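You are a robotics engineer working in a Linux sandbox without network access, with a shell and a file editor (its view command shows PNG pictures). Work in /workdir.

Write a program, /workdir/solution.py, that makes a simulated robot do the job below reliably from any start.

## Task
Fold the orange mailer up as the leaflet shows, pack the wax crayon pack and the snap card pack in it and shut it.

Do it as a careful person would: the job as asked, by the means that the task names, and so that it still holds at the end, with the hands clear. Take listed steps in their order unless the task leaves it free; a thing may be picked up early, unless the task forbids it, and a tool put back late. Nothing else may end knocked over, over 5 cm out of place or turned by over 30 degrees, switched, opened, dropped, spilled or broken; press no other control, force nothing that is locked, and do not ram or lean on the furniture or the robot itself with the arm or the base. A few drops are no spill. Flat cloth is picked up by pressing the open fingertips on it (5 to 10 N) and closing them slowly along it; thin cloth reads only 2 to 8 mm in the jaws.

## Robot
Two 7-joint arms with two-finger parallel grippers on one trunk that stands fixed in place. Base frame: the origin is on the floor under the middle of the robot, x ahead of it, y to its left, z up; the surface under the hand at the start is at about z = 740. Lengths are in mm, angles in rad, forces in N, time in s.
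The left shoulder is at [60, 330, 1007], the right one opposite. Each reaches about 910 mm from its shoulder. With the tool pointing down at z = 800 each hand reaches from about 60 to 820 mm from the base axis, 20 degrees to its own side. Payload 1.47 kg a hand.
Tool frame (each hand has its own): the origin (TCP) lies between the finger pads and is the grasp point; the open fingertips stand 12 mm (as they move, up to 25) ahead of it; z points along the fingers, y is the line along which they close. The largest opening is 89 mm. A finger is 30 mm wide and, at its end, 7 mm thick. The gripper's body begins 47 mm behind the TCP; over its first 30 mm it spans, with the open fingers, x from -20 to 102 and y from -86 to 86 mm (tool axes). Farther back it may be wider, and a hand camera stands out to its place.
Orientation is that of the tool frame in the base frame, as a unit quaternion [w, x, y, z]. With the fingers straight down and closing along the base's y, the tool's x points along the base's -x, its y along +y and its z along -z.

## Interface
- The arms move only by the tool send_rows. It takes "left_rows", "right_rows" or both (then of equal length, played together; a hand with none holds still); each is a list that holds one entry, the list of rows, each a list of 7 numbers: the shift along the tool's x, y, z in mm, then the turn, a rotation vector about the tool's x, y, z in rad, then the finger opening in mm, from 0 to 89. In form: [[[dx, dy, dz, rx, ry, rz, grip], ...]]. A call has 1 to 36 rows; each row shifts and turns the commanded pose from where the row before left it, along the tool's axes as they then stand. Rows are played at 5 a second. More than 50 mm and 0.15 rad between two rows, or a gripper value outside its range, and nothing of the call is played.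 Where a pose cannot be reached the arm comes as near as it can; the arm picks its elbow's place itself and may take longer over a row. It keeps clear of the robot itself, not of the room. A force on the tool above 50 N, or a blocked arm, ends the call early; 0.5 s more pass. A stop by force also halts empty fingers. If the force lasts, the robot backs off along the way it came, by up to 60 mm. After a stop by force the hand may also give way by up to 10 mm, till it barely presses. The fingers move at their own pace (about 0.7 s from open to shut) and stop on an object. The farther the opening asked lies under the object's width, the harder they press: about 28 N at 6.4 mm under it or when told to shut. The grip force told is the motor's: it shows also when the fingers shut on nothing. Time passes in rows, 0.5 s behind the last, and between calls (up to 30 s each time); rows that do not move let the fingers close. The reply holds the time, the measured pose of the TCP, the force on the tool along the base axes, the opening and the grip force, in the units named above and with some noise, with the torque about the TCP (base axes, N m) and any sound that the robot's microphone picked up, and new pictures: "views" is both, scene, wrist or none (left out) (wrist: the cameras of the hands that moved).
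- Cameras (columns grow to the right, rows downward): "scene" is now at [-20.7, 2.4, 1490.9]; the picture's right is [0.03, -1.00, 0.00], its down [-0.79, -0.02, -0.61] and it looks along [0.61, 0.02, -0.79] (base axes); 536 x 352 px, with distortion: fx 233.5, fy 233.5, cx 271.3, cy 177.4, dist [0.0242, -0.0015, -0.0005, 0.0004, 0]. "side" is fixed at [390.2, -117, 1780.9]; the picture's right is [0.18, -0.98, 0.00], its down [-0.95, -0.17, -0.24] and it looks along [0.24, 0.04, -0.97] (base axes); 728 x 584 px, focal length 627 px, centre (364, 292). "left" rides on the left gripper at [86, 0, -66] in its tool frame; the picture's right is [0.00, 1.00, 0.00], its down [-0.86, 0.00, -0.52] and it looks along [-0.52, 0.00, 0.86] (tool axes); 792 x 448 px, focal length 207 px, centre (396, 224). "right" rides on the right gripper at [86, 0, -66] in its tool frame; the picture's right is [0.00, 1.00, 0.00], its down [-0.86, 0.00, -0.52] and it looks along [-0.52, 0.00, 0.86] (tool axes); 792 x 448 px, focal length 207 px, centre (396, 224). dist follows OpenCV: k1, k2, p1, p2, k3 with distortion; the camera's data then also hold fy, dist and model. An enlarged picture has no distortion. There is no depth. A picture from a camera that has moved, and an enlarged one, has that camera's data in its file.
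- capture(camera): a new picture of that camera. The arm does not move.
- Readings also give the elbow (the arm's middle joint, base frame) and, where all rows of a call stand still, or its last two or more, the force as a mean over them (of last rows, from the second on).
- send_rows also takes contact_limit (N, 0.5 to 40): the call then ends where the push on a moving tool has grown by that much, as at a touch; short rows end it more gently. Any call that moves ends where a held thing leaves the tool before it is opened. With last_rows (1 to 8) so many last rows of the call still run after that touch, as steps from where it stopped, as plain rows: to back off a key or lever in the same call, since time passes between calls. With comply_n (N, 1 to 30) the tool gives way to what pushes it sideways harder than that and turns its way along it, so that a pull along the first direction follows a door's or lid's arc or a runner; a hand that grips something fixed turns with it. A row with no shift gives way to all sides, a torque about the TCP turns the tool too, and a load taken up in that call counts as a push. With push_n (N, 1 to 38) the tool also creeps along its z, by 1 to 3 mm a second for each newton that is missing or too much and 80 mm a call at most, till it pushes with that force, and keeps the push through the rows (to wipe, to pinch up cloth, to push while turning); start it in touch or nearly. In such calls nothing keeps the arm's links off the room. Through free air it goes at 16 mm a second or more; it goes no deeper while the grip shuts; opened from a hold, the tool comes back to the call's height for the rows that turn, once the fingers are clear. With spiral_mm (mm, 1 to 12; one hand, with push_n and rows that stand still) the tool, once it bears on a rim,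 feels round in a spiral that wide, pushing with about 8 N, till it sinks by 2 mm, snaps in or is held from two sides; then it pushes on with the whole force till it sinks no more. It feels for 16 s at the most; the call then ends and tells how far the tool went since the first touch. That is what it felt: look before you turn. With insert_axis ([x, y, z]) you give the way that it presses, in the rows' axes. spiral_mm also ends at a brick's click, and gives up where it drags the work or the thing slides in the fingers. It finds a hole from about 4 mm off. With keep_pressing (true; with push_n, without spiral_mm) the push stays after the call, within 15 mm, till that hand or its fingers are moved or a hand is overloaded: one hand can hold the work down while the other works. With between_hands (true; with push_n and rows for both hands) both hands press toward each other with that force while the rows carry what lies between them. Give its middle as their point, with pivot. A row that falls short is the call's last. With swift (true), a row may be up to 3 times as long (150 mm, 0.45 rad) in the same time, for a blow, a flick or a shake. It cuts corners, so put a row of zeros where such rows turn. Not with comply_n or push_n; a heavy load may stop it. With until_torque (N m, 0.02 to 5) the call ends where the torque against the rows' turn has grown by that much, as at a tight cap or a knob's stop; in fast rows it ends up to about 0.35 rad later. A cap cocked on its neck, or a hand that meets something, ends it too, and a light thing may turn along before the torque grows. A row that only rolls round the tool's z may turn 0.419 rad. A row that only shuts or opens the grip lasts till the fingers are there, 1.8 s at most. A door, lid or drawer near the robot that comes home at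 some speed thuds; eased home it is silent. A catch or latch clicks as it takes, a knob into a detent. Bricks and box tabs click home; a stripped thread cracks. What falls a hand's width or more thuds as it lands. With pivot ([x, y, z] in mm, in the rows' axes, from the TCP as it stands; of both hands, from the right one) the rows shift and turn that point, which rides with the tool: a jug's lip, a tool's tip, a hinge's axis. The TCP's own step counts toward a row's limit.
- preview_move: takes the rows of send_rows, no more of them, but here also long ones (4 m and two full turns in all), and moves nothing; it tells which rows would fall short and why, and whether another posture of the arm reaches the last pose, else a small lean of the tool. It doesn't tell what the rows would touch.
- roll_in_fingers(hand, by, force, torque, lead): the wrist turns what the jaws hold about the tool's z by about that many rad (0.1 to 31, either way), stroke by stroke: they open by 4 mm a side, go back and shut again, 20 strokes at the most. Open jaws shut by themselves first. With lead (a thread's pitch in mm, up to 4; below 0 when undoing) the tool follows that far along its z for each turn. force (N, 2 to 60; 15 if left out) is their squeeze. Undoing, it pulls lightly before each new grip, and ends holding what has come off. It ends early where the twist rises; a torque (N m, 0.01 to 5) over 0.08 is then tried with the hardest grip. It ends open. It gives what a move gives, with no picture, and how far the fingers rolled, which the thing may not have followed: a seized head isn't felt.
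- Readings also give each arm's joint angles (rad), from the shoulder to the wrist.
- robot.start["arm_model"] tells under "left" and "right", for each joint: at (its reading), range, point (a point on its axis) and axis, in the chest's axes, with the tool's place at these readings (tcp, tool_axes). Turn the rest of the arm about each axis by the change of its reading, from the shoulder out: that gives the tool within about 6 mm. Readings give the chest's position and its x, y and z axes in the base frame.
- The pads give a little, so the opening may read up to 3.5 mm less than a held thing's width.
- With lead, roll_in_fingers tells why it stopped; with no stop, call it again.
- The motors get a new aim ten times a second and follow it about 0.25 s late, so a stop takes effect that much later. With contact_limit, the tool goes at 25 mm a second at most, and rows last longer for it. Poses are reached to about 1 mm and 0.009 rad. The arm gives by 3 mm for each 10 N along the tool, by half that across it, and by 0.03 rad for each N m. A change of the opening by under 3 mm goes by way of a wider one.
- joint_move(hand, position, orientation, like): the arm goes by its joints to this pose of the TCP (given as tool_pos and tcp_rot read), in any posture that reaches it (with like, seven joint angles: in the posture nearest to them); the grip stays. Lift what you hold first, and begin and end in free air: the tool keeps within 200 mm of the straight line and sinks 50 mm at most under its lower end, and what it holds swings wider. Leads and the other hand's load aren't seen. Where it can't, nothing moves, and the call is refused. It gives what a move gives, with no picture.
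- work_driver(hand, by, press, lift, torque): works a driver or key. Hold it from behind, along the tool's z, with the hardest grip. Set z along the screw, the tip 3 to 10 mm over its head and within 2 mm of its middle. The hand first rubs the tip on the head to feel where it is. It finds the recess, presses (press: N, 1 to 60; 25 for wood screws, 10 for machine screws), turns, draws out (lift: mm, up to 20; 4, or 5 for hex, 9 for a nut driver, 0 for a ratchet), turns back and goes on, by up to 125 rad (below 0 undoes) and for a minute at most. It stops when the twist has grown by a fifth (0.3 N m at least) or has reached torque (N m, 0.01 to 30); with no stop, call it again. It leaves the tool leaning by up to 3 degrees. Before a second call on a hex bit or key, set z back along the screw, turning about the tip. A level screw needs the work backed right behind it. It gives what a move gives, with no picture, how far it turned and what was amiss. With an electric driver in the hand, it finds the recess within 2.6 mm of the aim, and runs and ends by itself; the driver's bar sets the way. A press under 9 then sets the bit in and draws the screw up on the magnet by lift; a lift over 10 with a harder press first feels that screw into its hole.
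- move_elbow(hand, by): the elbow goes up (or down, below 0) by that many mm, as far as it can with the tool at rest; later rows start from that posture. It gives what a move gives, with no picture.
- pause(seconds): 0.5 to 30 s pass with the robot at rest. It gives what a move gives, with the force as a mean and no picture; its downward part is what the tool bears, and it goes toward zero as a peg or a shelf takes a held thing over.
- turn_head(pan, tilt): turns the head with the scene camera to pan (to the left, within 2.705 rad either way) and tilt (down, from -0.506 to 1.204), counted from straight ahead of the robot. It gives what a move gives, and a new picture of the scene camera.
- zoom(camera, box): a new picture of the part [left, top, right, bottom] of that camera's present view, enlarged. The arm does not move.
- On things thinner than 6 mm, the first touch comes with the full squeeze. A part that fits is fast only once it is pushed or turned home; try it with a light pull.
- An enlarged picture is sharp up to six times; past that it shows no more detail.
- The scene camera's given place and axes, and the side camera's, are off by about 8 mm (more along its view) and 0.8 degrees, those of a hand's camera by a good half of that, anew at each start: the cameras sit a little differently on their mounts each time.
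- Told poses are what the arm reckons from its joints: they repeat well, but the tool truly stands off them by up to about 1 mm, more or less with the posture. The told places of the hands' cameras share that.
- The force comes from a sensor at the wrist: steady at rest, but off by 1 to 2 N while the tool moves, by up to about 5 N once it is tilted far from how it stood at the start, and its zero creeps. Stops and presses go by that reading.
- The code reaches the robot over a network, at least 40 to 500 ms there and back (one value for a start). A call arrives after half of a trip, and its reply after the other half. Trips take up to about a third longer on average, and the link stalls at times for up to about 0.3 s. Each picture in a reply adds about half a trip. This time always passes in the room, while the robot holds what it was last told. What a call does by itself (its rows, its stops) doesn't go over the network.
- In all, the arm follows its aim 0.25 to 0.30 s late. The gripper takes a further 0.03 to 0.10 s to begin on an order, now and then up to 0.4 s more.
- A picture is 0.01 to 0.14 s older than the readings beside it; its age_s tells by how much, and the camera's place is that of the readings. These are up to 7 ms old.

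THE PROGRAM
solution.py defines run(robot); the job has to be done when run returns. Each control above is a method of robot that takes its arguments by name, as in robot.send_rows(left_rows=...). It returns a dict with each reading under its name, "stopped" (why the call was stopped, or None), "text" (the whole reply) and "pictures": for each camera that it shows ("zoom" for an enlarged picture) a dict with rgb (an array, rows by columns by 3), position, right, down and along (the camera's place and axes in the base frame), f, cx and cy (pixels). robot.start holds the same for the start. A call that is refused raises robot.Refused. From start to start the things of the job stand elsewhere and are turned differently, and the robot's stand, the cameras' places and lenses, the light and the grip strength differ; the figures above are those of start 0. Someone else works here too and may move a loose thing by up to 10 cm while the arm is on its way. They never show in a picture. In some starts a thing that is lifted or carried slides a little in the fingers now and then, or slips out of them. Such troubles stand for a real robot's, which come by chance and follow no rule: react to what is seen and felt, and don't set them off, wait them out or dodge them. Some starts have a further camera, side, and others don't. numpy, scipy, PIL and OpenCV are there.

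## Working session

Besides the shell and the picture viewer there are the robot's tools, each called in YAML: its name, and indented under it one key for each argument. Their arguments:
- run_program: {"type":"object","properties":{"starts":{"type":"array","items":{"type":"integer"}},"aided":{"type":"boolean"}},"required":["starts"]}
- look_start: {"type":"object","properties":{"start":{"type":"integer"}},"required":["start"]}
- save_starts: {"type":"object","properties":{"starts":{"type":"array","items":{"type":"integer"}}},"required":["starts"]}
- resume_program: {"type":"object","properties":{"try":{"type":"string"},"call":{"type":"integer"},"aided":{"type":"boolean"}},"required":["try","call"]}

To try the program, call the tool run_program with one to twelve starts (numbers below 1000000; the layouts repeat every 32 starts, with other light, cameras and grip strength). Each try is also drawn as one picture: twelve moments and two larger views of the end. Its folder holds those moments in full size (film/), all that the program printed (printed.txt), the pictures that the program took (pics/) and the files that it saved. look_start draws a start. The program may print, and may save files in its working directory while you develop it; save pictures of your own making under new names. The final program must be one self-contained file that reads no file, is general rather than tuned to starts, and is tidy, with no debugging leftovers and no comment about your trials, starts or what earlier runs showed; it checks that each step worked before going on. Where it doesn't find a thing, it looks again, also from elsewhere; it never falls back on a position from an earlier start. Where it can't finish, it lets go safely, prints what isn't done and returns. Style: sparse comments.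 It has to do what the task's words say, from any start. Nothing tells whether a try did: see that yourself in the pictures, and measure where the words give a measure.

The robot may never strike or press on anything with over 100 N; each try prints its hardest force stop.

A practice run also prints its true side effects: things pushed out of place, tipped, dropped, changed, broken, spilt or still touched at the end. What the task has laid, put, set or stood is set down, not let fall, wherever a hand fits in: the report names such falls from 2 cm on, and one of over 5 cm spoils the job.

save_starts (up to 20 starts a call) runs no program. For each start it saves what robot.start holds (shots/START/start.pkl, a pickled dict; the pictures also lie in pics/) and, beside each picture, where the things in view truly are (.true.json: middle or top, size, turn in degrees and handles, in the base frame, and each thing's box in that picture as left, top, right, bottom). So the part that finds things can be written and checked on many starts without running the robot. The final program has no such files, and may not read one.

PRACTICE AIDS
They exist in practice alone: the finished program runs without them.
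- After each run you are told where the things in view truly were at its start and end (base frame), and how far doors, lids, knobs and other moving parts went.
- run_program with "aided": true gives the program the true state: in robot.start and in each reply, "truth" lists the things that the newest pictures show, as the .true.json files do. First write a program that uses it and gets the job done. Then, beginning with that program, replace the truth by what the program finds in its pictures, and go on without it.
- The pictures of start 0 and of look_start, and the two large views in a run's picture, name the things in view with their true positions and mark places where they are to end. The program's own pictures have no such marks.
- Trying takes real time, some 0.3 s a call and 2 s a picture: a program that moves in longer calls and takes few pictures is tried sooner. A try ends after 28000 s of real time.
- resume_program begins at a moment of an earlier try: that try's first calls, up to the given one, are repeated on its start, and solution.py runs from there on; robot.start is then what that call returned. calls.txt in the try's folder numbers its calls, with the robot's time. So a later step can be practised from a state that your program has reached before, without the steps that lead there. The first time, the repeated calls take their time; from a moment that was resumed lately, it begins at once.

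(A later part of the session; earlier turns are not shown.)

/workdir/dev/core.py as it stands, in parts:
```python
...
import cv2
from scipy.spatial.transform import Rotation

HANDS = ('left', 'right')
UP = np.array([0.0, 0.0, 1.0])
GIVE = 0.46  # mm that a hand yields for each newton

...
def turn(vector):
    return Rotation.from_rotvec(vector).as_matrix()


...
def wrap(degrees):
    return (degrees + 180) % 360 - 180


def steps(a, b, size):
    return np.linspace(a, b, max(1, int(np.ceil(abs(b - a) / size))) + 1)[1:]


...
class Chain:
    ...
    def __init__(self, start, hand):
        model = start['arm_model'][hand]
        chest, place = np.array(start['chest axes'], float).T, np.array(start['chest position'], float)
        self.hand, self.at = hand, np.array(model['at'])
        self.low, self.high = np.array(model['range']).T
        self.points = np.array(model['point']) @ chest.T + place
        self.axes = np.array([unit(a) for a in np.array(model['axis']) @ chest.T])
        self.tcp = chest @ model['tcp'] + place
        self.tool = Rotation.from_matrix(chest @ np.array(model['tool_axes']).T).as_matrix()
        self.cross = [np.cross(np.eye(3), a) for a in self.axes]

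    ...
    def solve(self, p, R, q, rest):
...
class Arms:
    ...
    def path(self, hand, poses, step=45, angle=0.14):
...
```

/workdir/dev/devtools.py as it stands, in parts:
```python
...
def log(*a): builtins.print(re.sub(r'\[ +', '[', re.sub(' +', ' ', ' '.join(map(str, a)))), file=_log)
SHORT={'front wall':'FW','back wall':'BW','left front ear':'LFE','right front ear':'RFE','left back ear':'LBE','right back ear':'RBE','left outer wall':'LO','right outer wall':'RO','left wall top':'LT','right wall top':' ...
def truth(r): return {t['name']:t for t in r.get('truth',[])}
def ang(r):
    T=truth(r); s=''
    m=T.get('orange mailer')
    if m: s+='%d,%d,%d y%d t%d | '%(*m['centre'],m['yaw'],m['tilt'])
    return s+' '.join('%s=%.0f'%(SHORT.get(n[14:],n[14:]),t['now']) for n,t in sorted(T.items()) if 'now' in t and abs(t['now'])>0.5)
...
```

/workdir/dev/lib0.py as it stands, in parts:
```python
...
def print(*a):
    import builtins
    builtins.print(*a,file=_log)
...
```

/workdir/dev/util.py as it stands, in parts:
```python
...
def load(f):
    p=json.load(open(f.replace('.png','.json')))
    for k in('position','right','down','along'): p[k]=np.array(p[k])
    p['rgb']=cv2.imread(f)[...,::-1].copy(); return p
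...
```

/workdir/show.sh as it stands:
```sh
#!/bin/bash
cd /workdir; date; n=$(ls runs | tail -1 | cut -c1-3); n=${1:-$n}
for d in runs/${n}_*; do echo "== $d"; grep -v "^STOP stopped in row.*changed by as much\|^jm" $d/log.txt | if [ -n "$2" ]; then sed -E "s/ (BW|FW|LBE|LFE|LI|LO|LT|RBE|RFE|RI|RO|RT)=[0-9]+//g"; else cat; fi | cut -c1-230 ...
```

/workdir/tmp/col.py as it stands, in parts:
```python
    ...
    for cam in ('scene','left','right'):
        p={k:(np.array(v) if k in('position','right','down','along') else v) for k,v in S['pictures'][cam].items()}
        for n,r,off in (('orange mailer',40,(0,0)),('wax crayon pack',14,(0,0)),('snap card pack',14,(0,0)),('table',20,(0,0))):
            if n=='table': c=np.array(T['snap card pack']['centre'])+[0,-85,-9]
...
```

View /workdir/tmp/a.png

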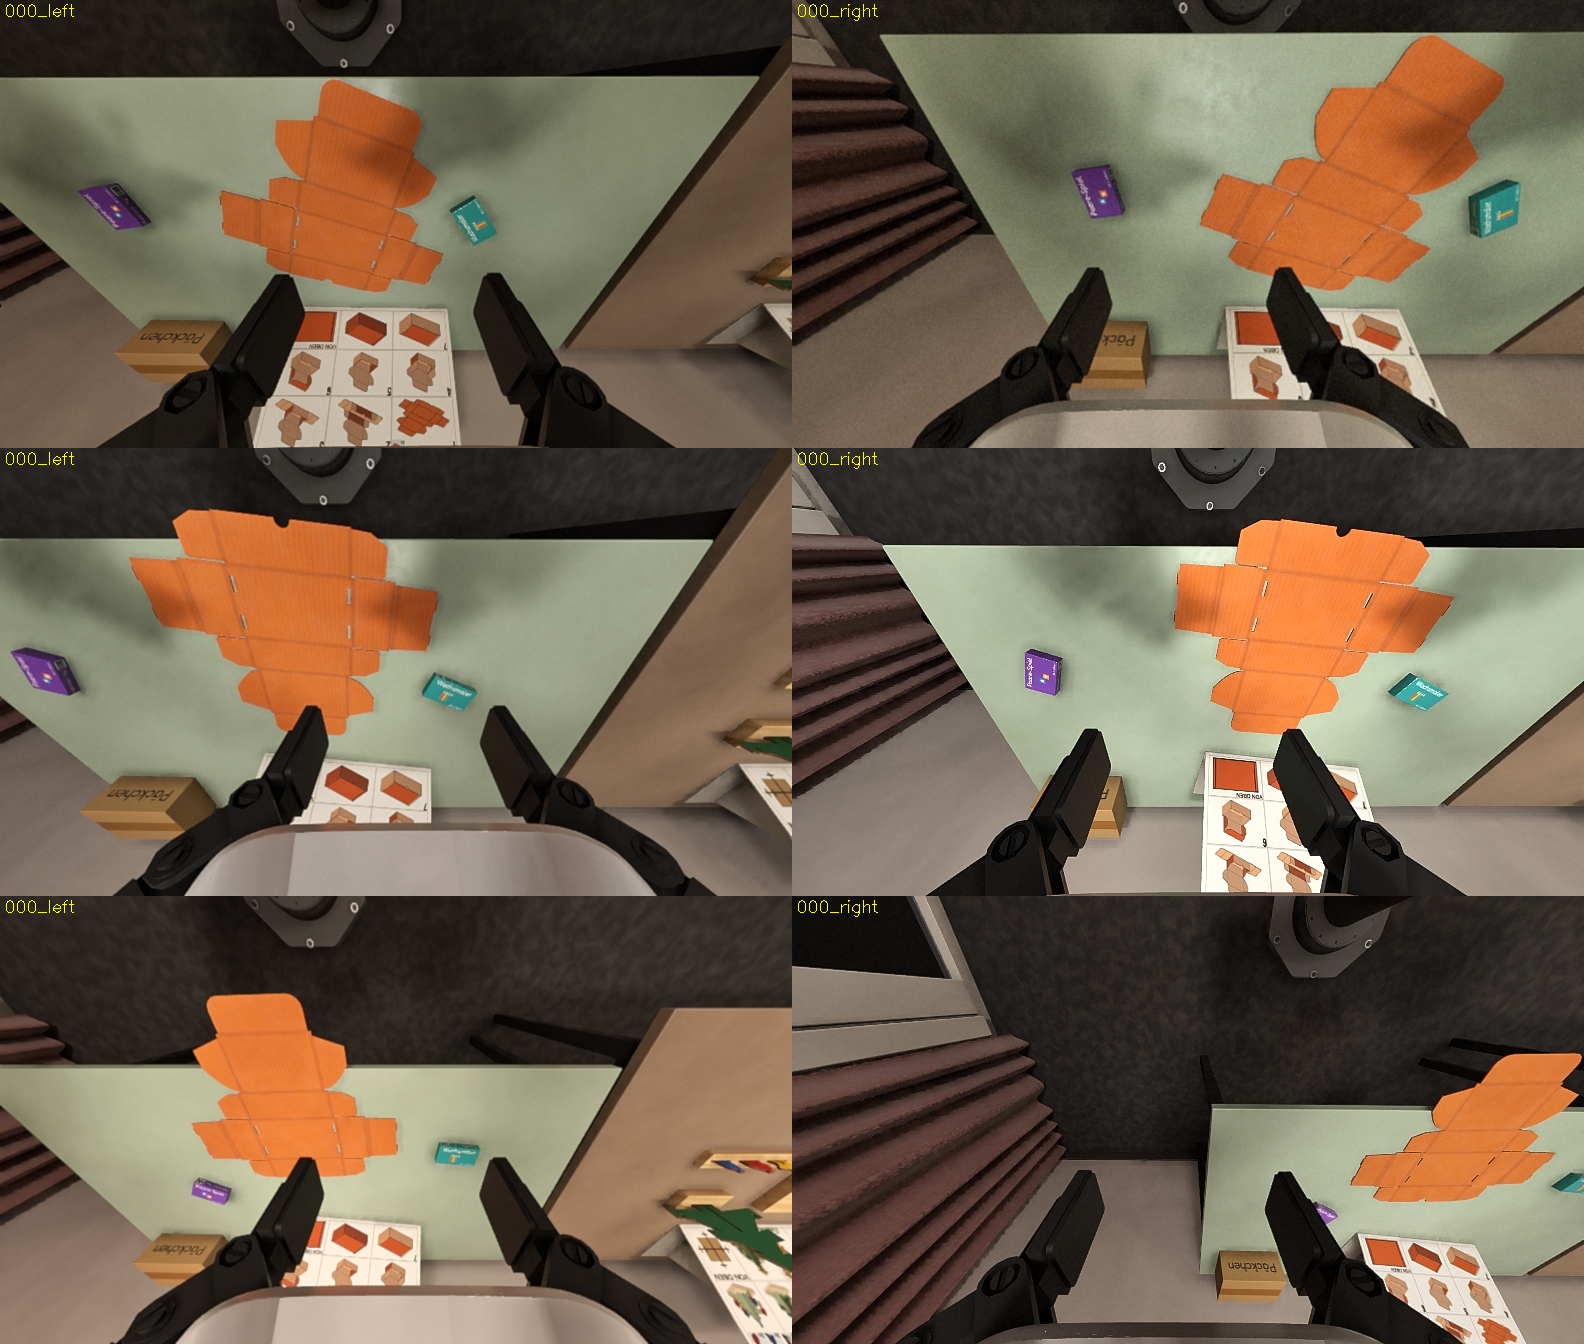

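```bash
cd /workdir; cat > dev/sight.py <<'E'

def rectangle(u0, u1, v0, v1):
    return [(u0, v0), (u1, v0), (u1, v1), (u0, v1)]


def blank_panels():
    """For each panel: its parent, a point of its hinge, the way from the hinge into it, and its outline."""
    flap = [(77.5, 229), (77.5, 266.5), (76, 274), (71.6, 280.6), (65, 285), (57.5, 286.5)]
    wing = [(3, 0), (4, 8), (8, 17), (15, 27), (24, 35), (35, 44), (50, 54), (85, 54), (104, 0)]
    ear = [(90.3, 59), (142, 59), (142, 101), (117, 115.5), (90.3, 117)]
    panels = {'floor': (None, None, None, rectangle(-93, 93, -57, 57)),
              'front': ('floor', (0, -57), (0, -1), rectangle(-90.3, 90.3, -119, -57)),
              'back': ('floor', (0, 57), (0, 1), rectangle(-90.3, 90.3, 57, 119)),
              'lid': ('back', (0, 119), (0, 1), rectangle(-82.5, 82.5, 119, 229)),
              'flap': ('lid', (0, 229), (0, 1), flap + [(-u, v) for u, v in flap[::-1]])}
    for s in (1, -1):
        for name, parent, hinge, outline in (
                ('outer', 'floor', 93, rectangle(93, 156, -58, 58)),
                ('top', ('outer', s), 156, rectangle(156, 163, -54.5, 54.5)),
                ('inner', ('top', s), 163, [(163, -54), (223.5, -51), (226, -40), (226, 40), (223.5, 51), (163, 54)]),
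                ('front ear', 'front', 90.3, [(u, -v) for u, v in ear]),
                ('back ear', 'back', 90.3, ear),
                ('wing', 'lid', 82, [(82 + d, 119 + v) for v, d in wing])):
            panels[name, s] = parent, (s * hinge, 0), (s, 0), [(s * u, v) for u, v in outline]
    return panels


def prism(outline, height):
    """Points along the edges of a flat convex part."""
    corners = np.array(outline, float)
    ring = [a + (b - a) * k for a, b in zip(corners, np.roll(corners, -1, 0))
            for k in steps(0, 1, 5 / np.linalg.norm(b - a))]
    posts = [(*c, z) for c in corners for z in steps(0, height, 5)[:-1]]
    return np.array([(*p, z) for z in (0, height) for p in ring] + posts)


PANELS = blank_panels()
HINGES = list(PANELS)[1:]
CLOUDS = {name: prism(panel[3], CARD) for name, panel in PANELS.items()}


def placed(clouds, x, y, yaw, z=0):
    R = turn(UP * np.radians(yaw))
    return [cloud @ R.T + (x, y, TABLE + z) for cloud in clouds]


def mailer_parts(values):
    """The panels' points for x, y, yaw and the hinges' angles."""
    moves = {'floor': (np.eye(3), np.zeros(3))}
    for name, angle in zip(HINGES, values[3:]):
        parent, hinge, way, _ = PANELS[name]
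        R, shift = moves[parent]
        fold, pivot = turn(np.radians(angle) * np.array([way[1], -way[0], 0])), np.array([*hinge, CARD / 2])
        moves[name] = R @ fold, shift + R @ (pivot - fold @ pivot)
    return placed([CLOUDS[name] @ R.T + shift for name, (R, shift) in moves.items()], *values[:3])


def filled(mask):
    outlines = cv2.findContours(mask, cv2.RETR_EXTERNAL, cv2.CHAIN_APPROX_SIMPLE)[0]
    return cv2.drawContours(np.zeros_like(mask), outlines, -1, 1, -1)


def grown(mask, pixels):
    return cv2.dilate(mask, np.ones((2 * pixels + 1,) * 2, np.uint8))


def sample(image, pixels):
    return map_coordinates(image, [pixels[..., 1], pixels[..., 0]], output=float, order=1)


def slope(image, pixels, reach):
    change = np.stack([sample(image, pixels + d) - sample(image, pixels - d) for d in reach * np.eye(2)], 1)
    return change / (np.linalg.norm(change, axis=1, keepdims=True) + 1e-9)


class View:
    """A hand camera's picture at twice its size. The mount holds the camera's shift and turn from its told place."""

    def __init__(self, picture, mount):
        self.mount, self.position = mount, np.array(picture['position'], float)
        self.axes = np.array([picture[k] for k in ('right', 'down', 'along')], float).T
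        self.f, self.centre = 2 * picture['f'], 2 * np.array([picture['cx'], picture['cy']]) - 0.5
        self.rgb = cv2.resize(cv2.GaussianBlur(picture['rgb'].astype(np.float32) / 255, (0, 0), 0.6), None, fx=2, fy=2)
        self.hue, self.saturation, self.value = cv2.split(cv2.cvtColor(self.rgb, cv2.COLOR_RGB2HSV))
        self.size = np.array(self.hue.shape[::-1])
        self.pale = (self.saturation < 0.36) & (self.value > 0.3) & (self.hue > 38) & (self.hue < 140)

    def camera(self):
        return self.position + self.axes @ self.mount[:3], self.axes @ turn(np.radians(self.mount[3:]))

    def project(self, points):
        """Pixels; far outside the picture for points that aren't in front of the camera."""
        position, R = self.camera()
        local = (points - position) @ R
        depth = local[..., 2:]
        return np.where(depth > 15, self.f * local[..., :2] / np.maximum(depth, 15) + self.centre, -1e6)

    def on_plane(self, pixels, z):
        position, R = self.camera()
        rays = np.c_[(pixels - self.centre) / self.f, np.ones(len(pixels))] @ R.T
        return position + rays * (z - position[2]) / np.minimum(rays[:, 2:], -1e-3)

    def inside(self, pixels):
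        return ((pixels > 6) & (pixels < self.size - 7)).all(-1)

    def patch(self, colour):
        """The pixels of a colour, with their border put halfway up the change of colour."""
        low, high, saturation, mix = colour
        core = (self.hue > low) & (self.hue < high) & (self.saturation > saturation) & (self.value > 0.14)
        strength = self.rgb @ np.array(mix, np.float32)
        core = cv2.morphologyEx(np.uint8(core & (strength > 0.045)), cv2.MORPH_OPEN, np.ones((5, 5), np.uint8))
        return np.uint8(strength > 0.5 * grown(strength * core, 5)) & grown(core, 3)

    def draw(self, parts, shrink=1):
        image = np.zeros(self.size[::-1] // shrink, np.uint8)
        for part in parts:
            pixels = self.project(part)
            pixels = (pixels[pixels[:, 0] > -1e5] + 0.5) / shrink - 0.5
            if len(pixels) > 2:
                cv2.fillConvexPoly(image, cv2.convexHull(np.int32(np.round(pixels * 8))), 1, cv2.LINE_8, 3)
        return image


def pieces(mask, near):
    """The connected pieces of a mask that reach into another."""
    labels = cv2.connectedComponents(mask)[1]
    return np.uint8(np.isin(labels, labels[(near > 0) & (mask > 0)]))


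def largest(mask):
    count, labels, stats, _ = cv2.connectedComponentsWithStats(mask)
    return np.uint8(labels == 1 + np.argmax(stats[1:, 4])) if count > 1 else mask


def signed_distance(mask):
    out, inside = (cv2.distanceTransform(m, cv2.DIST_L2, cv2.DIST_MASK_PRECISE) for m in (1 - mask, mask))
    return np.where(mask, 0.5 - inside, out - 0.5)


class Sighting:
    """Fits a model, given as a function from values to convex parts, to its masks in some views."""

    def __init__(self, model, views, masks):
        self.model, self.views, self.masks = model, views, masks
        self.distances = [signed_distance(m) for m in masks]
        self.small = [(m[2::4, 2::4] > 0, v.pale[2::4, 2::4] & (m[2::4, 2::4] == 0)) for v, m in zip(views, masks)]

    def misfit(self, values, slack=0):
        """Area of the thing outside the model and of bare table inside it, as a share of the thing's area."""
        parts, wrong = self.model(values), 0
        for view, (seen, bare) in zip(self.views, self.small):
            drawn = view.draw(parts, 4)
            wrong += np.count_nonzero(seen & (grown(drawn, slack) == 0))
            wrong += np.count_nonzero(bare & (grown(1 - drawn, slack + 1) == 0))
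        return wrong / max(1, sum(np.count_nonzero(seen) for seen, _ in self.small))

    def search(self, values, strides):
        """Walks downhill on the misfit in ever shorter strides."""
        values, best = np.array(values, float), self.misfit(values)
        for scale in (1, 1, 0.5, 0.5, 0.25):
            for stride in np.diag(strides)[np.nonzero(strides)] * scale:
                for change in (stride, -stride):
                    while (misfit := self.misfit(values + change)) < best - 0.002:
                        values, best = values + change, misfit
        return values

    def outline(self, view, parts):
        """Which of the parts' points lie on their outline in this view, and its normals there."""
        drawn = filled(cv2.morphologyEx(view.draw(parts), cv2.MORPH_CLOSE, np.ones((5, 5), np.uint8)))
        pixels = view.project(np.vstack(parts))
        chosen = np.flatnonzero(view.inside(pixels))
        chosen = chosen[sample(drawn, pixels[chosen]) + sample(1 - grown(1 - drawn, 1), pixels[chosen]) < 1.8]
        return chosen, -slope(cv2.blur(np.float32(drawn), (7, 7)), pixels[chosen], 2)

    def refine(self, values, spread, mounts=()):
        """Draws the model's outline onto that of the masks. The cameras' mounts, if given, are adjusted too."""
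        count, prior = len(values), np.r_[values, np.zeros(6 * len(mounts))]
        spread = np.r_[spread, np.tile([5, 5, 7, 0.5, 0.5, 0.5], len(mounts))]
        free, state = np.flatnonzero(spread), np.concatenate([values, *mounts])

        def parts_at(state):
            for i, mount in enumerate(mounts):
                mount[:] = state[count + 6 * i:][:6]
            return self.model(state[:count])

        def pixels_at(state, outlines):
            points = np.vstack(parts_at(state))
            return [view.project(points[chosen]) for view, (chosen, _) in zip(self.views, outlines)]
        for reach in (40, 30, 22, 16, 12, 9, 7, 5, 4, 4):
            outlines = [self.outline(view, parts_at(state)) for view in self.views]
            pixels, normals = pixels_at(state, outlines), np.vstack([n for _, n in outlines])
            gaps = np.concatenate([sample(d, p) for d, p in zip(self.distances, pixels)])
            alike = (np.vstack([slope(d, p, 3) for d, p in zip(self.distances, pixels)]) * normals).sum(1) > 0.75
            weights = alike * np.maximum(0, 1 - (gaps / reach) ** 2) ** 2 / (2 + reach / 4) ** 2
            J = np.stack([((np.vstack(pixels_at(state + change, outlines)) - np.vstack(pixels)) * normals).sum(1)
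                          for change in 0.01 * np.eye(len(state))[free]], 1).clip(-1, 1) / 0.01
            state[free] -= np.linalg.solve(J.T * weights @ J + np.diag(spread[free] ** -2.0),
                                           J.T * weights @ gaps + (state - prior)[free] / spread[free] ** 2)
        parts_at(state)
        return state[:count]
E
python3 - <<'E'
import re
s=open('/workdir/dev/core.py').read()
s=s.replace("from scipy.spatial.transform import Rotation","from scipy.ndimage import map_coordinates\nfrom scipy.spatial.transform import Rotation")
s=s.replace("GIVE = 0.46","TABLE, CARD = 740.0, 2.5\nORANGE = (6, 31, 0.58, (1, -1, 0))\nGIVE = 0.46")
open('/workdir/dev/core.py','w').write(s)
E
cat > tmp/env.py <<'E'
import sys,pickle,json,glob,time,os
sys.path.insert(0,'/workdir/dev')
for n in os.environ.get('MODS','core sight').split(): exec(compile(open(f'/workdir/dev/{n}.py').read(),n,'exec'))
np.set_printoptions(precision=1,suppress=True,linewidth=200)
from util import load, sheet
def shot_truth(s):
    T={}
    for f in glob.glob(f'/workdir/shots/{s}/pics/*.true.json'):
        for t in json.load(open(f))['things']: T[t['name']]=t
    return T
def start(s): return pickle.load(open(f'/workdir/shots/{s}/start.pkl','rb'))
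def overlay(view,parts,mask=None):
    im=np.uint8(view.rgb[...,::-1]*255).copy()
    if mask is not None: cv2.drawContours(im,cv2.findContours(mask,cv2.RETR_LIST,cv2.CHAIN_APPROX_NONE)[0],-1,(255,0,0),1)
    for p in view.project(np.vstack(parts)):
        if view.inside(p): cv2.circle(im,tuple(np.int32(np.round(p*8))),8,(0,255,255),-1,cv2.LINE_AA,3)
    return im
E
cat > tmp/t1.py <<'E'
exec(open('/workdir/tmp/env.py').read())
for s in range(0,32):
    S=start(s); T=shot_truth(s); m=T['orange mailer']; t0=time.time()
    mounts=[np.zeros(6),np.zeros(6)]
    views=[View(S['pictures'][h],mt) for h,mt in zip(HANDS,mounts)]
    masks=[filled(largest(v.patch(ORANGE))) for v in views]
    sg=Sighting(mailer_parts,views,masks); t1=time.time()
    k=np.argmax([m_.sum() for m_ in masks])
    pts=views[k].on_plane(np.argwhere(masks[k])[::50,::-1],TABLE); c=np.median(pts,0)
    g=[np.r_[frame[:2],yaw,np.zeros(16)] for yaw in range(0,360,15) for frame in [c-turn(UP*np.radians(yaw))@[0,45,0]]]
    g=sorted(g,key=sg.misfit)[:3]
    strides=np.r_[20,20,8,np.zeros(16)]
    v=min((sg.search(x,strides) for x in g),key=sg.misfit); t2=time.time()
    v=sg.refine(v,np.r_[20,20,8,np.zeros(16)],mounts); t3=time.time()
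    print(s,v[:3]-[*m['centre'][:2],v[2]-wrap(v[2]-m['yaw'])],'%.3f %.3f'%(sg.misfit(v),sg.misfit(v,1)),*mounts,np.diff([t0,t1,t2,t3]))
    if s==3: cv2.imwrite('tmp/a.png',cv2.resize(overlay(views[0],mailer_parts(v),masks[0])[140:600,400:920],None,fx=2,fy=2))
E
python3 tmp/t1.py
```

```text
0 [-0.3  0.7 -0.3] 0.001 0.000 [ 1.2 -0.3  1.4 -0.1  0.2 -0.2] [-1.1 -1.8  4.5 -0.2 -0.3  0.2] [0.2 0.3 0.2]
1 [3.9 2.  0.3] 0.001 0.000 [ 6.1 -1.5  2.3  0.3 -0.2 -0.5] [-6.1  0.3  0.  -0.3  0.   0.4] [0.1 0.2 0.2]
2 [-5.8  1.5  0.5] 0.001 0.000 [-0.3 -3.7 12.5  0.5 -0.  -0.2] [ 0.3  0.1 -0.4 -0.  -0.5 -0.1] [0.1 0.3 0.2]
3 [1.8 0.2 0.4] 0.000 0.000 [ 3.4 -1.9  8.6 -0.2  0.3  0.1] [-3.2  0.3 -2.8 -0.1  0.2  0.1] [0.1 0.3 0.2]
4 [1.9 1.7 0.1] 0.001 0.001 [ 3.5  1.4 -4.9 -0.5 -0.3 -0.1] [-3.4 -0.3  0.9  0.2  0.3  0.1] [0.1 0.3 0.2]
5 [ 42.2 -62.4 107.4] 0.243 0.184 [ 0.2  1.7 -5.4  0.1  0.5 -0. ] [-1.   1.2 -3.2 -0.2  0.7  0.8] [0.1 0.3 0.2]
6 [ -18.   -97.2 -114.1] 0.222 0.166 [  3.    3.8 -13.2  -1.2  -0.2  -0. ] [-3.  -0.4  0.7  0.  -0.1 -0.2] [0.1 0.3 0.2]
7 [  10.7   76.4 -112.2] 0.223 0.173 [-0.4 -1.5  2.9  0.5 -0.   0.1] [ 0.5 -2.8 12.4 -0.1  0.1 -0.1] [0.1 0.3 0.2]
8 [ 0.2 -0.3  0.3] 0.001 0.000 [ 2.1  0.8  4.8 -0.2 -0.3 -0.1] [-1.9 -3.8  5.  -0.  -0.1 -0.3] [0.1 0.3 0.2]
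9 [ 46.5 -57.9 106.7] 0.239 0.193 [ 1.8 -0.1 -2.7  0.5  0.1 -0.1] [-2.3  1.7 -4.3 -0.1 -0.2  0.2] [0.1 0.2 0.2]
10 [ 2.5  1.5 -0. ] 0.002 0.000 [ 3.2 -1.6 -5.1 -0.1 -0.1  0.1] [-3.   1.   7.9 -0.3 -0.4  0.1] [0.1 0.3 0.2]
11 [0.3 0.1 0.3] 0.001 0.000 [ 2.1 -1.1  3.3  0.  -0.4  0.1] [-2.4  0.4 -1.4 -0.5  0.6  0. ] [0.1 0.3 0.2]
12 [ 51.8 -66.4 100.1] 0.223 0.186 [ 1.7 -5.4  0.1  0.3 -0.1  0.3] [-1.5  1.1 11.5  0.2 -0.   0.4] [0.1 0.3 0.2]
13 [  50.6   50.1 -106.3] 0.215 0.166 [ 5.7 -0.1  3.1 -0.2 -0.6 -0.6] [ -4.9   3.4 -16.1  -0.1  -0.5  -0.2] [0.1 0.3 0.2]
14 [ 37.7 -61.2  95.5] 0.276 0.219 [-4.  -0.  -0.   0.9 -0.5  0.1] [ 4.  -3.2  6.4  0.5  0.3 -0.1] [0.1 0.3 0.2]
15 [ 4.3 -0.9 -0.4] 0.001 0.000 [ 3.5 -1.6  5.4  0.1 -0.  -0.2] [-4.1 -0.6  0.9 -0.2  0.3  0.3] [0.1 0.3 0.2]
16 [1.5 4.1 0. ] 0.000 0.000 [ 0.8  3.8 -1.1 -0.3 -0.3 -0.2] [-0.8 -5.   4.8  0.2  0.4  0. ] [0.1 0.3 0.2]
17 [-0.2  0.9 -0.5] 0.001 0.000 [ 0.2 -2.6 -0.7  0.6  0.2  0.6] [-0.5  2.   2.9  0.  -0.1 -0.3] [0.1 0.3 0.2]
18 [ 1.2  0.2 -0.7] 0.001 0.000 [-1.9  0.3 -5.7  0.2  0.2  0. ] [ 1.9  0.3  3.5 -0.3  0.   0.2] [0.1 0.2 0.2]
19 [-3.8  2.2  0.4] 0.000 0.000 [-0.4 -1.2  5.6 -0.3 -0.2 -0.4] [ 0.4 -0.5 -0.6 -0.3  0.   0.2] [0.1 0.3 0.2]
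20 [ 2.   1.3 -0. ] 0.001 0.000 [ 7.6 -3.5  2.6 -0.3  0.1 -0.2] [-8.   0.9  3.5 -0.2 -0.   0.7] [0.1 0.3 0.2]
21 [ -96.5  -65.1 -131.7] 0.172 0.123 [-2.  -2.1  2.7  0.1  0.   0. ] [2.1 0.7 0.1 0.2 0.3 0.3] [0.1 0.3 0.2]
22 [-66.4  99.9 129.1] 0.192 0.144 [-6.7 -2.5  7.6  0.2 -0.3 -0.1] [ 6.4 -1.5  5.7  0.6  0.3  0.1] [0.1 0.3 0.2]
23 [ 2.1 -0.5  0.4] 0.003 0.002 [ 0.9  0.9  0.1 -0.1  0.3  0.1] [-1.  -2.2  3.5 -0.3  0.1  0.1] [0.1 0.3 0.2]
24 [-114.7  -34.8 -132.8] 0.184 0.129 [-4.2  1.2  8.3 -0.2 -0.1  0.1] [ 4.3 -3.4 -2.6  0.5  0.6 -0.5] [0.1 0.3 0.2]
25 [-2.1 -2.4  0.3] 0.001 0.000 [ 1.7  0.1 -3.3  0.5 -0.  -0. ] [-1.6  0.9  0.   0.1  0.3  0.3] [0.1 0.3 0.2]
26 [5.7 5.4 0.3] 0.001 0.000 [ 1.3  3.1 -1.6 -0.6 -0.1  0. ] [-1.4 -1.9 -2.8 -0.2  0.2 -0.1] [0.1 0.3 0.2]
27 [ 4.2  1.8 -0.5] 0.001 0.000 [ 3.2 -3.4 -3.1  0.2 -0.3 -0.7] [-3.2  2.6  5.8  0.2 -0.4  1. ] [0.1 0.3 0.2]
28 [ 2.3 -0.  -0.3] 0.002 0.001 [ 2.  -2.  -1.3 -0.2 -0.  -0.2] [-2.3  3.8 -5.8 -0.1  0.1  0.5] [0.1 0.3 0.2]
29 [ -49.8  -78.  -114.7] 0.237 0.189 [ 0.2  1.6 -4.9 -0.   0.1  0. ] [ 0.  -0.7  1.9 -0.1 -0.3 -0.1] [0.1 0.2 0.2]
30 [-2.   2.1 -0.2] 0.001 0.000 [ 4.7 -0.7  1.  -0.4 -0.   0.1] [-4.4 -2.1  7.6  0.2 -0.  -0.2] [0.1 0.3 0.2]
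31 [ 2.   0.7 -0.5] 0.000 0.000 [-2.4 -3.   9.  -0.1 -0.  -0.1] [ 2.4  0.5 -1.   0.3 -0.   0.1] [0.1 0.3 0.2]
```

View /workdir/tmp/a.png

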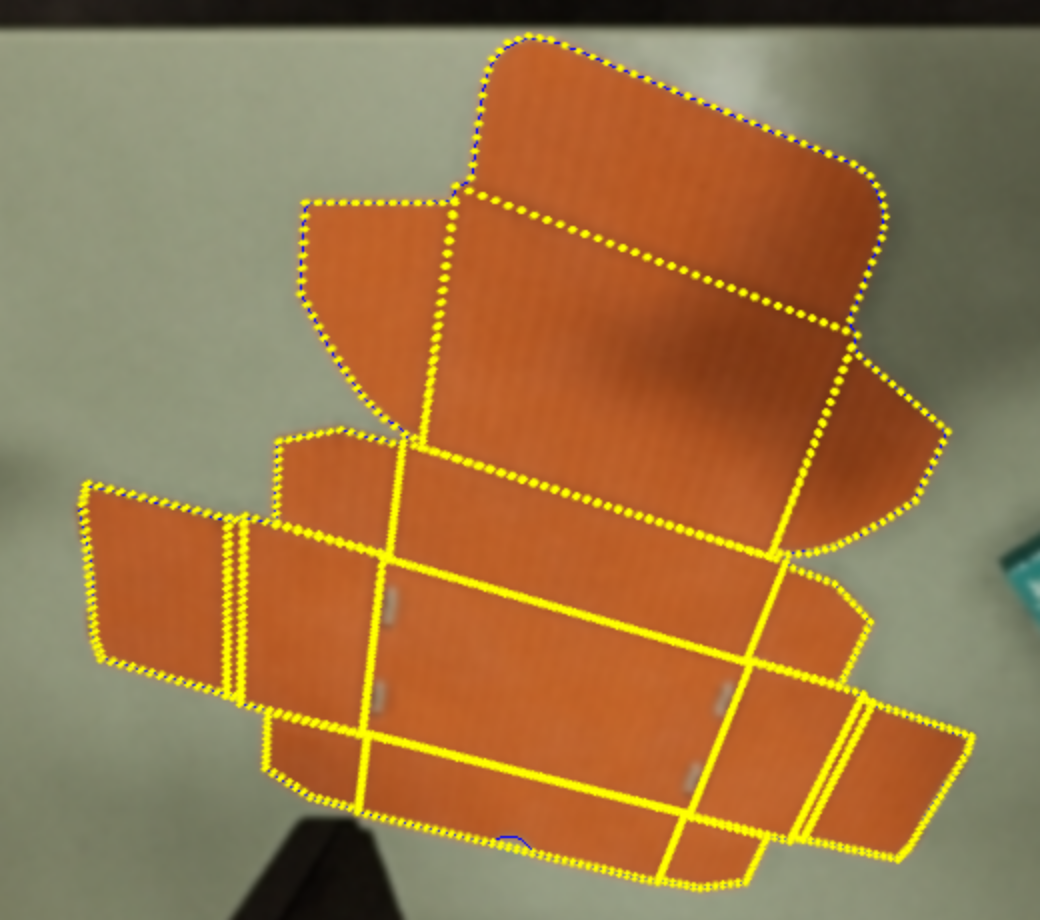

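```bash
cd /workdir; cat > tmp/t2.py <<'E'
exec(open('/workdir/tmp/env.py').read())
def table_grid(step):
    x, y = np.meshgrid(np.arange(190, 1000, step[0]), np.arange(-640, 700, step[1]), indexing='ij')
    return np.stack([x, y, np.full(x.shape, TABLE)], -1)
for s in range(0,32):
    S=start(s); T=shot_truth(s); m=T['orange mailer']; t0=time.time()
    mounts=[np.zeros(6),np.zeros(6)]
    views=[View(S['pictures'][h],mt) for h,mt in zip(HANDS,mounts)]
    masks=[filled(largest(v.patch(ORANGE))) for v in views]
    sg=Sighting(mailer_parts,views,masks); t1=time.time()
    v=np.r_[m['centre'][:2],m['yaw'],np.zeros(16)]
    v=sg.refine(v,np.r_[0,0,0,np.zeros(16)],mounts)
    G=table_grid((1,5)); out=[]
    for w in views:
        px=w.project(G); g=sample(w.rgb[...,1],px); ok=w.inside(px); pale=sample(np.uint8(w.pale),px)>0.5
        e=(g[6:]-g[:-6])/(g[6:]+g[:-6]+0.05)*ok[:-6]*np.roll(pale,-4,0)[6:]
        e=(g[6:]-g[:-6])*(e>0.3)
        rows=(e.max(0)>0.1)&(abs(G[0,:,1])<450); xs=G[3:,0,0][e.argmax(0)][rows]; ys=G[0,rows,1]
        if len(xs)<10: out.append('-'); continue
        k=abs(xs-np.median(xs))<12
        for _ in range(3):
            p=np.polyfit(ys[k],xs[k],1); k=abs(xs-np.polyval(p,ys))<3
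        ye=G[0,:,1][pale[int(p[1]-190+150)]]
        out.append('%.1f sl %.2f n%d/%d cam%d y %d..%d'%(p[1],np.degrees(p[0]),k.sum(),len(k),w.position[0],ye.min(),ye.max()))
    print(s,*out,sep=' | ')
E
python3 tmp/t2.py
```

```text
0 | 358.9 sl -0.38 n179/179 cam347 y -615..620 | 360.0 sl -0.46 n168/168 cam351 y -635..545
1 | 352.8 sl 0.32 n100/112 cam261 y -220..670 | 357.0 sl 0.24 n66/77 cam355 y -595..-145
2 | 356.9 sl 0.28 n169/169 cam302 y -550..670 | 358.7 sl 0.21 n162/163 cam345 y -585..510
3 | 308.8 sl 0.30 n154/158 cam334 y -500..695 | 309.4 sl 0.17 n143/148 cam379 y -535..440
4 | 472.4 sl -21.69 n8/10 cam422 y -560..615 | 309.7 sl 0.12 n113/115 cam347 y -635..500
5 | 406.3 sl 0.33 n173/179 cam329 y -585..670 | 406.5 sl 0.26 n179/179 cam349 y -585..625
6 | 309.2 sl 0.24 n170/170 cam319 y -555..665 | 309.9 sl 0.15 n175/175 cam368 y -580..590
7 | 407.9 sl -0.02 n165/174 cam353 y -575..665 | 406.6 sl -0.00 n179/179 cam346 y -585..655
8 | 401.5 sl 0.38 n147/176 cam281 y -485..695 | 408.0 sl 0.42 n179/179 cam425 y -485..695
9 | 360.4 sl 0.49 n135/146 cam392 y -385..615 | 359.8 sl 0.43 n164/168 cam352 y -635..535
10 | 359.0 sl 0.38 n85/103 cam416 y -300..695 | 356.7 sl -0.11 n63/105 cam420 y -545..-20
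11 | 358.9 sl 0.36 n138/139 cam319 y -540..695 | 358.6 sl 0.18 n138/140 cam298 y -535..695
12 | 309.3 sl 0.28 n44/49 cam353 y 240..620 | 312.2 sl 0.48 n135/135 cam400 y -635..380
13 | 407.4 sl 0.27 n104/117 cam366 y -160..695 | 407.7 sl 0.19 n179/179 cam375 y -485..695
14 | 397.1 sl -0.13 n114/114 cam208 y -275..695 | 408.1 sl -0.04 n172/172 cam360 y -485..565
15 | 398.2 sl -0.17 n96/106 cam260 y 265..625 | 407.7 sl -0.04 n81/85 cam356 y -640..-200
16 | 360.3 sl 0.14 n86/94 cam367 y -420..695 | 359.7 sl 0.05 n123/133 cam366 y -535..635
17 | 406.1 sl -0.34 n179/179 cam330 y -540..695 | 406.8 sl -0.35 n179/179 cam340 y -535..675
18 | - | 309.2 sl -0.38 n167/167 cam331 y -585..545
19 | 358.4 sl 0.34 n151/156 cam328 y -540..695 | -
20 | 350.8 sl -0.24 n94/137 cam223 y -205..670 | 356.8 sl -0.17 n110/114 cam304 y -595..-45
21 | 408.9 sl -0.04 n126/128 cam388 y -490..695 | 406.2 sl -0.01 n94/104 cam332 y -490..310
22 | 358.0 sl -0.17 n154/155 cam325 y -590..670 | 358.5 sl -0.24 n149/151 cam348 y -585..580
23 | 359.5 sl 0.36 n134/141 cam377 y -420..695 | 359.4 sl 0.48 n172/172 cam369 y -485..600
24 | 504.4 sl -0.45 n105/107 cam388 y -485..695 | 499.5 sl -0.20 n83/95 cam311 y -490..440
25 | 359.0 sl 0.40 n160/160 cam352 y -505..665 | 358.8 sl 0.42 n178/179 cam339 y -585..610
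26 | 309.3 sl 0.05 n179/179 cam330 y -590..665 | 310.1 sl 0.00 n173/173 cam367 y -585..570
27 | 408.8 sl -0.31 n125/140 cam381 y -465..615 | 407.7 sl -0.06 n73/85 cam358 y -640..-120
28 | 310.7 sl -0.40 n95/110 cam388 y -320..615 | 309.7 sl -0.44 n133/135 cam327 y -635..515
29 | 309.5 sl 0.13 n130/141 cam391 y -355..665 | 309.5 sl 0.01 n155/157 cam353 y -585..475
30 | 357.3 sl -0.28 n174/179 cam293 y -640..615 | 358.7 sl -0.20 n172/174 cam340 y -635..575
31 | 358.5 sl -0.32 n178/179 cam328 y -540..695 | 359.3 sl -0.36 n179/179 cam364 y -535..660
```

```bash
cd /workdir; for n in 022 024 025 029 030 034 035 038; do echo "== $n"; grep -h "REACH\|STOP\|SOUND" runs/${n}_start0/log.txt | cut -c1-200; done; ./show.sh 038 s; ./show.sh 025 | tail -24 | cut -c1-190
```

```text
== 022
STOP 18 stopped in row 10 (right hand): the force on the tool passed its limit at 50 N (the readings are from after the stop); the commanded pose is now the measured on
== 024
== 025
== 029
SOUND 14 heard: click, click
== 030
SOUND 14 heard: click, click
STOP 28 stopped in row 3 (right hand): the held thing left the tool; the commanded pose is now the measured one
== 034
== 035
== 038
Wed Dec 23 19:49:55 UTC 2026
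== runs/038_start0
open t=443 L[-83 -11 86] F[0.1 1. -0.1] o13.9 R[81 -11 87] F[-1.9 -0.6 3.2] o3.1 | 483,-3,742 y-90 t0 | LW=88 lid=48 RW=90
out t=444 L[-82 -53 105] F[0.4 0.5 -0.1] e2 o13.9 R[81 -11 87] F[-1.8 -0.7 3.3] o3.1 | 483,-3,742 y-91 t0 | LW=88 lid=48 RW=90
swung t=450 L[40 110 171] F[0.1 0.3 0.4] R[81 -11 87] F[-1.3 -1.1 3.5] o3.1 | 483,-4,742 y-90 t0 | LW=88 lid=48 RW=90
behind t=452 L[41 75 57] F[-0.8 1. 3.5] e2 R[82 -11 86] F[-1.4 -0.9 2.6] o3.1 | 483,-4,741 y-90 t0 | LW=88 lid=48 RW=90
open t=454 L[41 75 56] F[-0.8 0.6 3.1] e2 R[81 -12 85] F[-0.2 -0.4 -0.6] e2 o13.9 | 483,-4,741 y-90 t0 | LW=88 lid=48 RW=88
behind t=455 L[42 75 54] F[-0.8 1. 4. ] e2 R[80 -12 85] F[-0.4 -0.7 -0.8] o13.9 | 483,-4,741 y-90 t0 | LW=88 lid=50 RW=88
out t=456 L[42 75 53] F[-0.1 1.6 3. ] R[84 -51 105] F[-0.4 -0.5 -0.5] e2 o13.9 | 483,-4,741 y-90 t0 | LW=88 lid=50 RW=88
MARK held call 9 t=458 [0.7 0.5 -0.1 1.9 0.5 0.4 1.8] [0.4 -0.5 0.1 3. -2.3 0.6 2.7]
swung t=465 L[42 74 52] F[0.4 0.6 2.1] R[170 -56 162] F[0.2 -0.2 -0.4] o30.0 | 480,-4,741 y-90 t0 | LW=88 lid=50 RW=88
MARK side call 10 t=465 [0.7 0.5 -0.1 1.9 0.5 0.4 1.8] [-0.2 0.4 -0.1 2.4 1.3 1.7 -0.5]
pinch t=468 L[42 75 53] F[0.1 1.7 3.6] R[59 -57 162] F[-0.2 -2.4 -0.5] o2.9 | 480,-4,741 y-90 t0 | LW=88 lid=47 RW=88
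f91 t=471 L[41 74 52] F[0.2 3.7 1.4] R[60 -53 105] F[0.9 -5. 1.1] o2.9 | 483,-3,741 y-90 t0 | LW=88 lid=51 RW=88 TF=88
back t=477 L[42 74 53] F[0.1 3. 2.8] R[60 -66 128] F[-0. -2.5 0. ] o2.9 | 482,-4,741 y-90 t0 | LW=88 lid=50 RW=88 TF=49
over t=481 L[42 74 52] F[0.4 1.4 2.9] R[42 -73 153] F[0.4 -0.7 -0.4] | 482,-4,741 y-90 t0 | LW=88 lid=50 RW=88 TF=49
MARK over call 17 t=481 [0.7 0.5 -0.1 1.9 0.5 0.4 1.8] [-0. 0.3 0.1 2.5 1.6 1.5 -1.4]
f75 t=483 L[42 73 51] F[0. 0.3 0.5] R[42 -78 122] F[0.4 -1.7 1.1] | 482,-4,741 y-90 t0 | LW=88 lid=55 RW=88 TF=62
f100 t=485 L[41 75 52] F[-0.3 2.1 1.4] R[41 -67 109] F[0.1 -4.3 2.1] | 484,-3,741 y-89 t0 | LW=88 lid=56 RW=88 TF=86
f128 t=486 L[40 77 52] F[-0.2 6.4 0.7] e4 R[41 -49 103] F[1.2 -8.6 4. ] e3 | 486,-2,741 y-89 t0 | LW=88 lid=56 RW=88 TF=122
MARK flap call 20 t=486 [0.7 0.5 -0.1 1.9 0.5 0.4 1.8] [-0. 0.6 0.1 2.3 1.6 1.5 -1.5]
k1 t=488 L[43 78 47] F[-1.1 3.6 3.8] e4 R[42 -53 95] F[0.5 -3.3 1.6] | 486,-3,741 y-89 t0 | LW=88 lid=55 RW=88 TF=117
k2 t=489 L[45 79 44] F[-2.5 1.6 8.7] e7 R[42 -56 90] F[0.9 -2.3 4.7] | 486,-3,741 y-89 t0 | LW=88 lid=57 RW=88 TF=114
k3 t=490 L[48 80 39] F[-3.7 0.4 12.1] e8 R[43 -57 88] F[2.2 -0.2 15.6] e5 | 486,-3,741 y-89 t0 | LW=88 lid=62 RW=89 TF=113
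off t=493 L[48 80 36] F[-2.4 1.3 8.1] e5 R[173 -82 103] F[-0. -0.3 -0.2] | 486,-3,741 y-89 t0 | LW=88 lid=66 RW=88 TF=105
MARK tucked call 24 t=493 [0.7 0.6 -0.1 1.9 0.5 0.4 1.7] [-0.2 0.5 -0.1 2.4 1.3 1.7 -1.5]
free t=496 L[-11 107 151] F[0.2 0.2 0.1] R[172 -82 103] F[0.2 -0.3 -0.4] | 486,-3,741 y-89 t0 | LW=88 lid=66 RW=88 TF=105
top t=500 L[1 -35 95] F[0.8 -0.2 2.5] R[172 -82 103] F[0.4 -0.6 -0.5] | 486,-3,741 y-89 t0 | LW=89 lid=72 RW=89 TF=103
top t=502 L[1 -36 77] F[-0.2 -0.6 2.8] R[172 -82 103] F[0.2 -0.5 -0.4] | 486,-3,741 y-89 t0 | LW=89 lid=82 RW=89 TF=97
top t=503 L[1 -36 69] F[-0. -1.1 2.9] R[172 -82 103] F[0.1 -0.6 -0.3] | 486,-3,741 y-89 t0 | LW=89 lid=87 RW=89 TF=93
top t=504 L[1 -36 63] F[0.7 0.1 2.3] R[172 -82 103] F[0.2 -0.5 -0.5] | 486,-3,741 y-89 t0 | LW=89 lid=91 RW=89 TF=88
free t=506 L[0 -35 124] F[-0.3 -0.3 0.1] R[172 -82 103] F[-0. -0.4 -0.4] | 486,-3,741 y-89 t0 | LW=89 lid=91 RW=89 TF=88
rest t=512 L[0 -35 124] F[-0.1 -0.1 0.1] R[172 -82 103] F[0.1 -0.4 -0.3] | 486,-3,741 y-89 t0 | LW=89 lid=91 RW=89 TF=88
486,-3,741 y-89 t0 | LW=89 lid=91 RW=89 TF=88
209.94739961624146
MARK carried call 27 t=128 [0.8 0.1 0. 2. -0. 1. 2.4] [0.1 -0. -0.6 2.4 0.8 1.5 -0.9]
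hold t=134 L[-34 1 6] F[-2.5 -6.5 20.5] e10 R[293 -50 189] F[0.3 -0.5 -0.2] e2 | 456,1,741 y-90 t0 | BW=84 FW=90 LBE=-37 LFE=-25 lid=-47 RBE=-37 RFE=-25
behind t=143 R[128 -112 22] F[0.5 -0.5 -0.2] | 456,1,741 y-90 t0 | BW=84 FW=90 LBE=-37 LFE=-25 lid=-47 RFE=-25
e90 t=146 R[95 -23 23] F[1.1 -1. -0.5] | 457,1,741 y-90 t0 | BW=84 FW=92 LBE=-37 LFE=-25 lid=-47 RBE=-37 RFE=88
e160 t=148 R[60 -29 23] F[1.1 0.2 0. ] | 457,1,741 y-90 t0 | BW=84 FW=83 LBE=-37 LFE=-25 lid=-47 RBE=-37 RFE=158
off t=154 R[170 -24 25] F[0.5 -0.3 -0.2] | 457,1,741 y-90 t0 | BW=84 FW=81 LBE=-37 LFE=-25 lid=-47 RBE=-37 RFE=91
behind t=156 R[128 113 22] F[0.3 -0.5 0.1] | 457,1,741 y-90 t0 | BW=84 FW=81 LBE=-37 LFE=-25 lid=-47 RBE=-37 RW=1
e90 t=158 R[96 24 23] F[0.9 -0. -0.5] | 457,1,741 y-90 t0 | BW=86 FW=81 LBE=-37 LFE=-25 RBE=87 RFE=91 RW=1
e160 t=160 R[60 30 23] F[0.8 -1.4 -0.4] | 457,1,741 y-90 t0 | BW=80 FW=81 LBE=-37 LFE=-25 RBE=154 RFE=91 RW=1
off t=167 R[169 24 24] F[0.5 -0.1 0. ] | 457,1,741 y-90 t0 | BW=80 FW=81 LBE=-36 LFE=-25 lid=-47 RBE=88 RFE=91
ears t=169 L[-185 0 146] F[0.6 -0.1 -0.4] R[209 24 134] F[0.6 -0.6 -0.1] | 457,1,741 y-90 t0 | LBE=-36 LFE=-25 RBE=88 RFE=91 RW=1
MARK ears call 43 t=169 [0.4 -0.1 -0.2 2.4 0.3 0.8 1.6] [0. 0.2 -0.2 2.3 1.1 1.2 2.3]
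hold t=177 L[186 -2 147] F[-0.2 -0. 0.4] R[-34 2 6] F[-4.7 -6.5 19.1] e10 | 458,2,741 y-90 t0 | BW=80 FW=81 lid=-47 RBE=88 RFE=91 RW=1
behind t=182 L[127 -113 22] F[-1.1 0.4 0.7] | 458,2,741 y-90 t0 | BW=80 FW=81 LFE=-25 lid=-47 RBE=88 RFE=91 RW=1
e90 t=185 L[95 -24 23] F[1.1 0. 0.7] | 459,2,741 y-90 t0 | BW=80 FW=92 LBE=-36 LFE=90 lid=-47 RBE=88 RFE=91
e160 t=187 L[59 -30 22] F[-0.5 0.6 0.9] | 459,2,741 y-90 t0 | BW=80 FW=81 LBE=-36 LFE=162 lid=-47 RBE=88 RFE=91
off t=192 L[170 -24 25] F[-0.8 0.3 1. ] | 459,2,741 y-90 t0 | BW=80 FW=80 LBE=-36 LFE=93 lid=-47 RBE=88 RFE=91
behind t=194 L[129 112 22] F[-0.7 0.3 0.8] | 459,2,741 y-90 t0 | BW=80 FW=80 LBE=-36 lid=-47 RBE=88 RFE=91
e90 t=197 L[95 24 23] F[0.2 0.7 0.1] | 459,2,741 y-90 t0 | BW=88 FW=80 LBE=90 LFE=93 RBE=88 RFE=91
e160 t=200 L[59 29 23] F[-0.8 -0.5 0.7] | 459,2,741 y-90 t0 | BW=79 FW=80 LBE=152 LFE=93 RBE=88 RFE=91
off t=205 L[170 24 24] F[-0.5 0.5 0.5] | 459,2,741 y-90 t0 | BW=78 FW=80 LBE=87 LFE=93 lid=-47 RBE=88 RFE=91
ears t=208 L[210 24 134] F[-0.6 0.2 0.5] R[-185 0 146] F[0. 0. -0.2] | 459,2,741 y-90 t0 | LBE=87 LFE=93 RBE=88 RFE=91 RW=1
MARK ears call 59 t=208 [-0. 0.2 -0.2 2.3 1. 1.2 2.3] [0.3 -0.1 -0. 2.4 0.3 0.9 1.6]
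328.8086643218994
```

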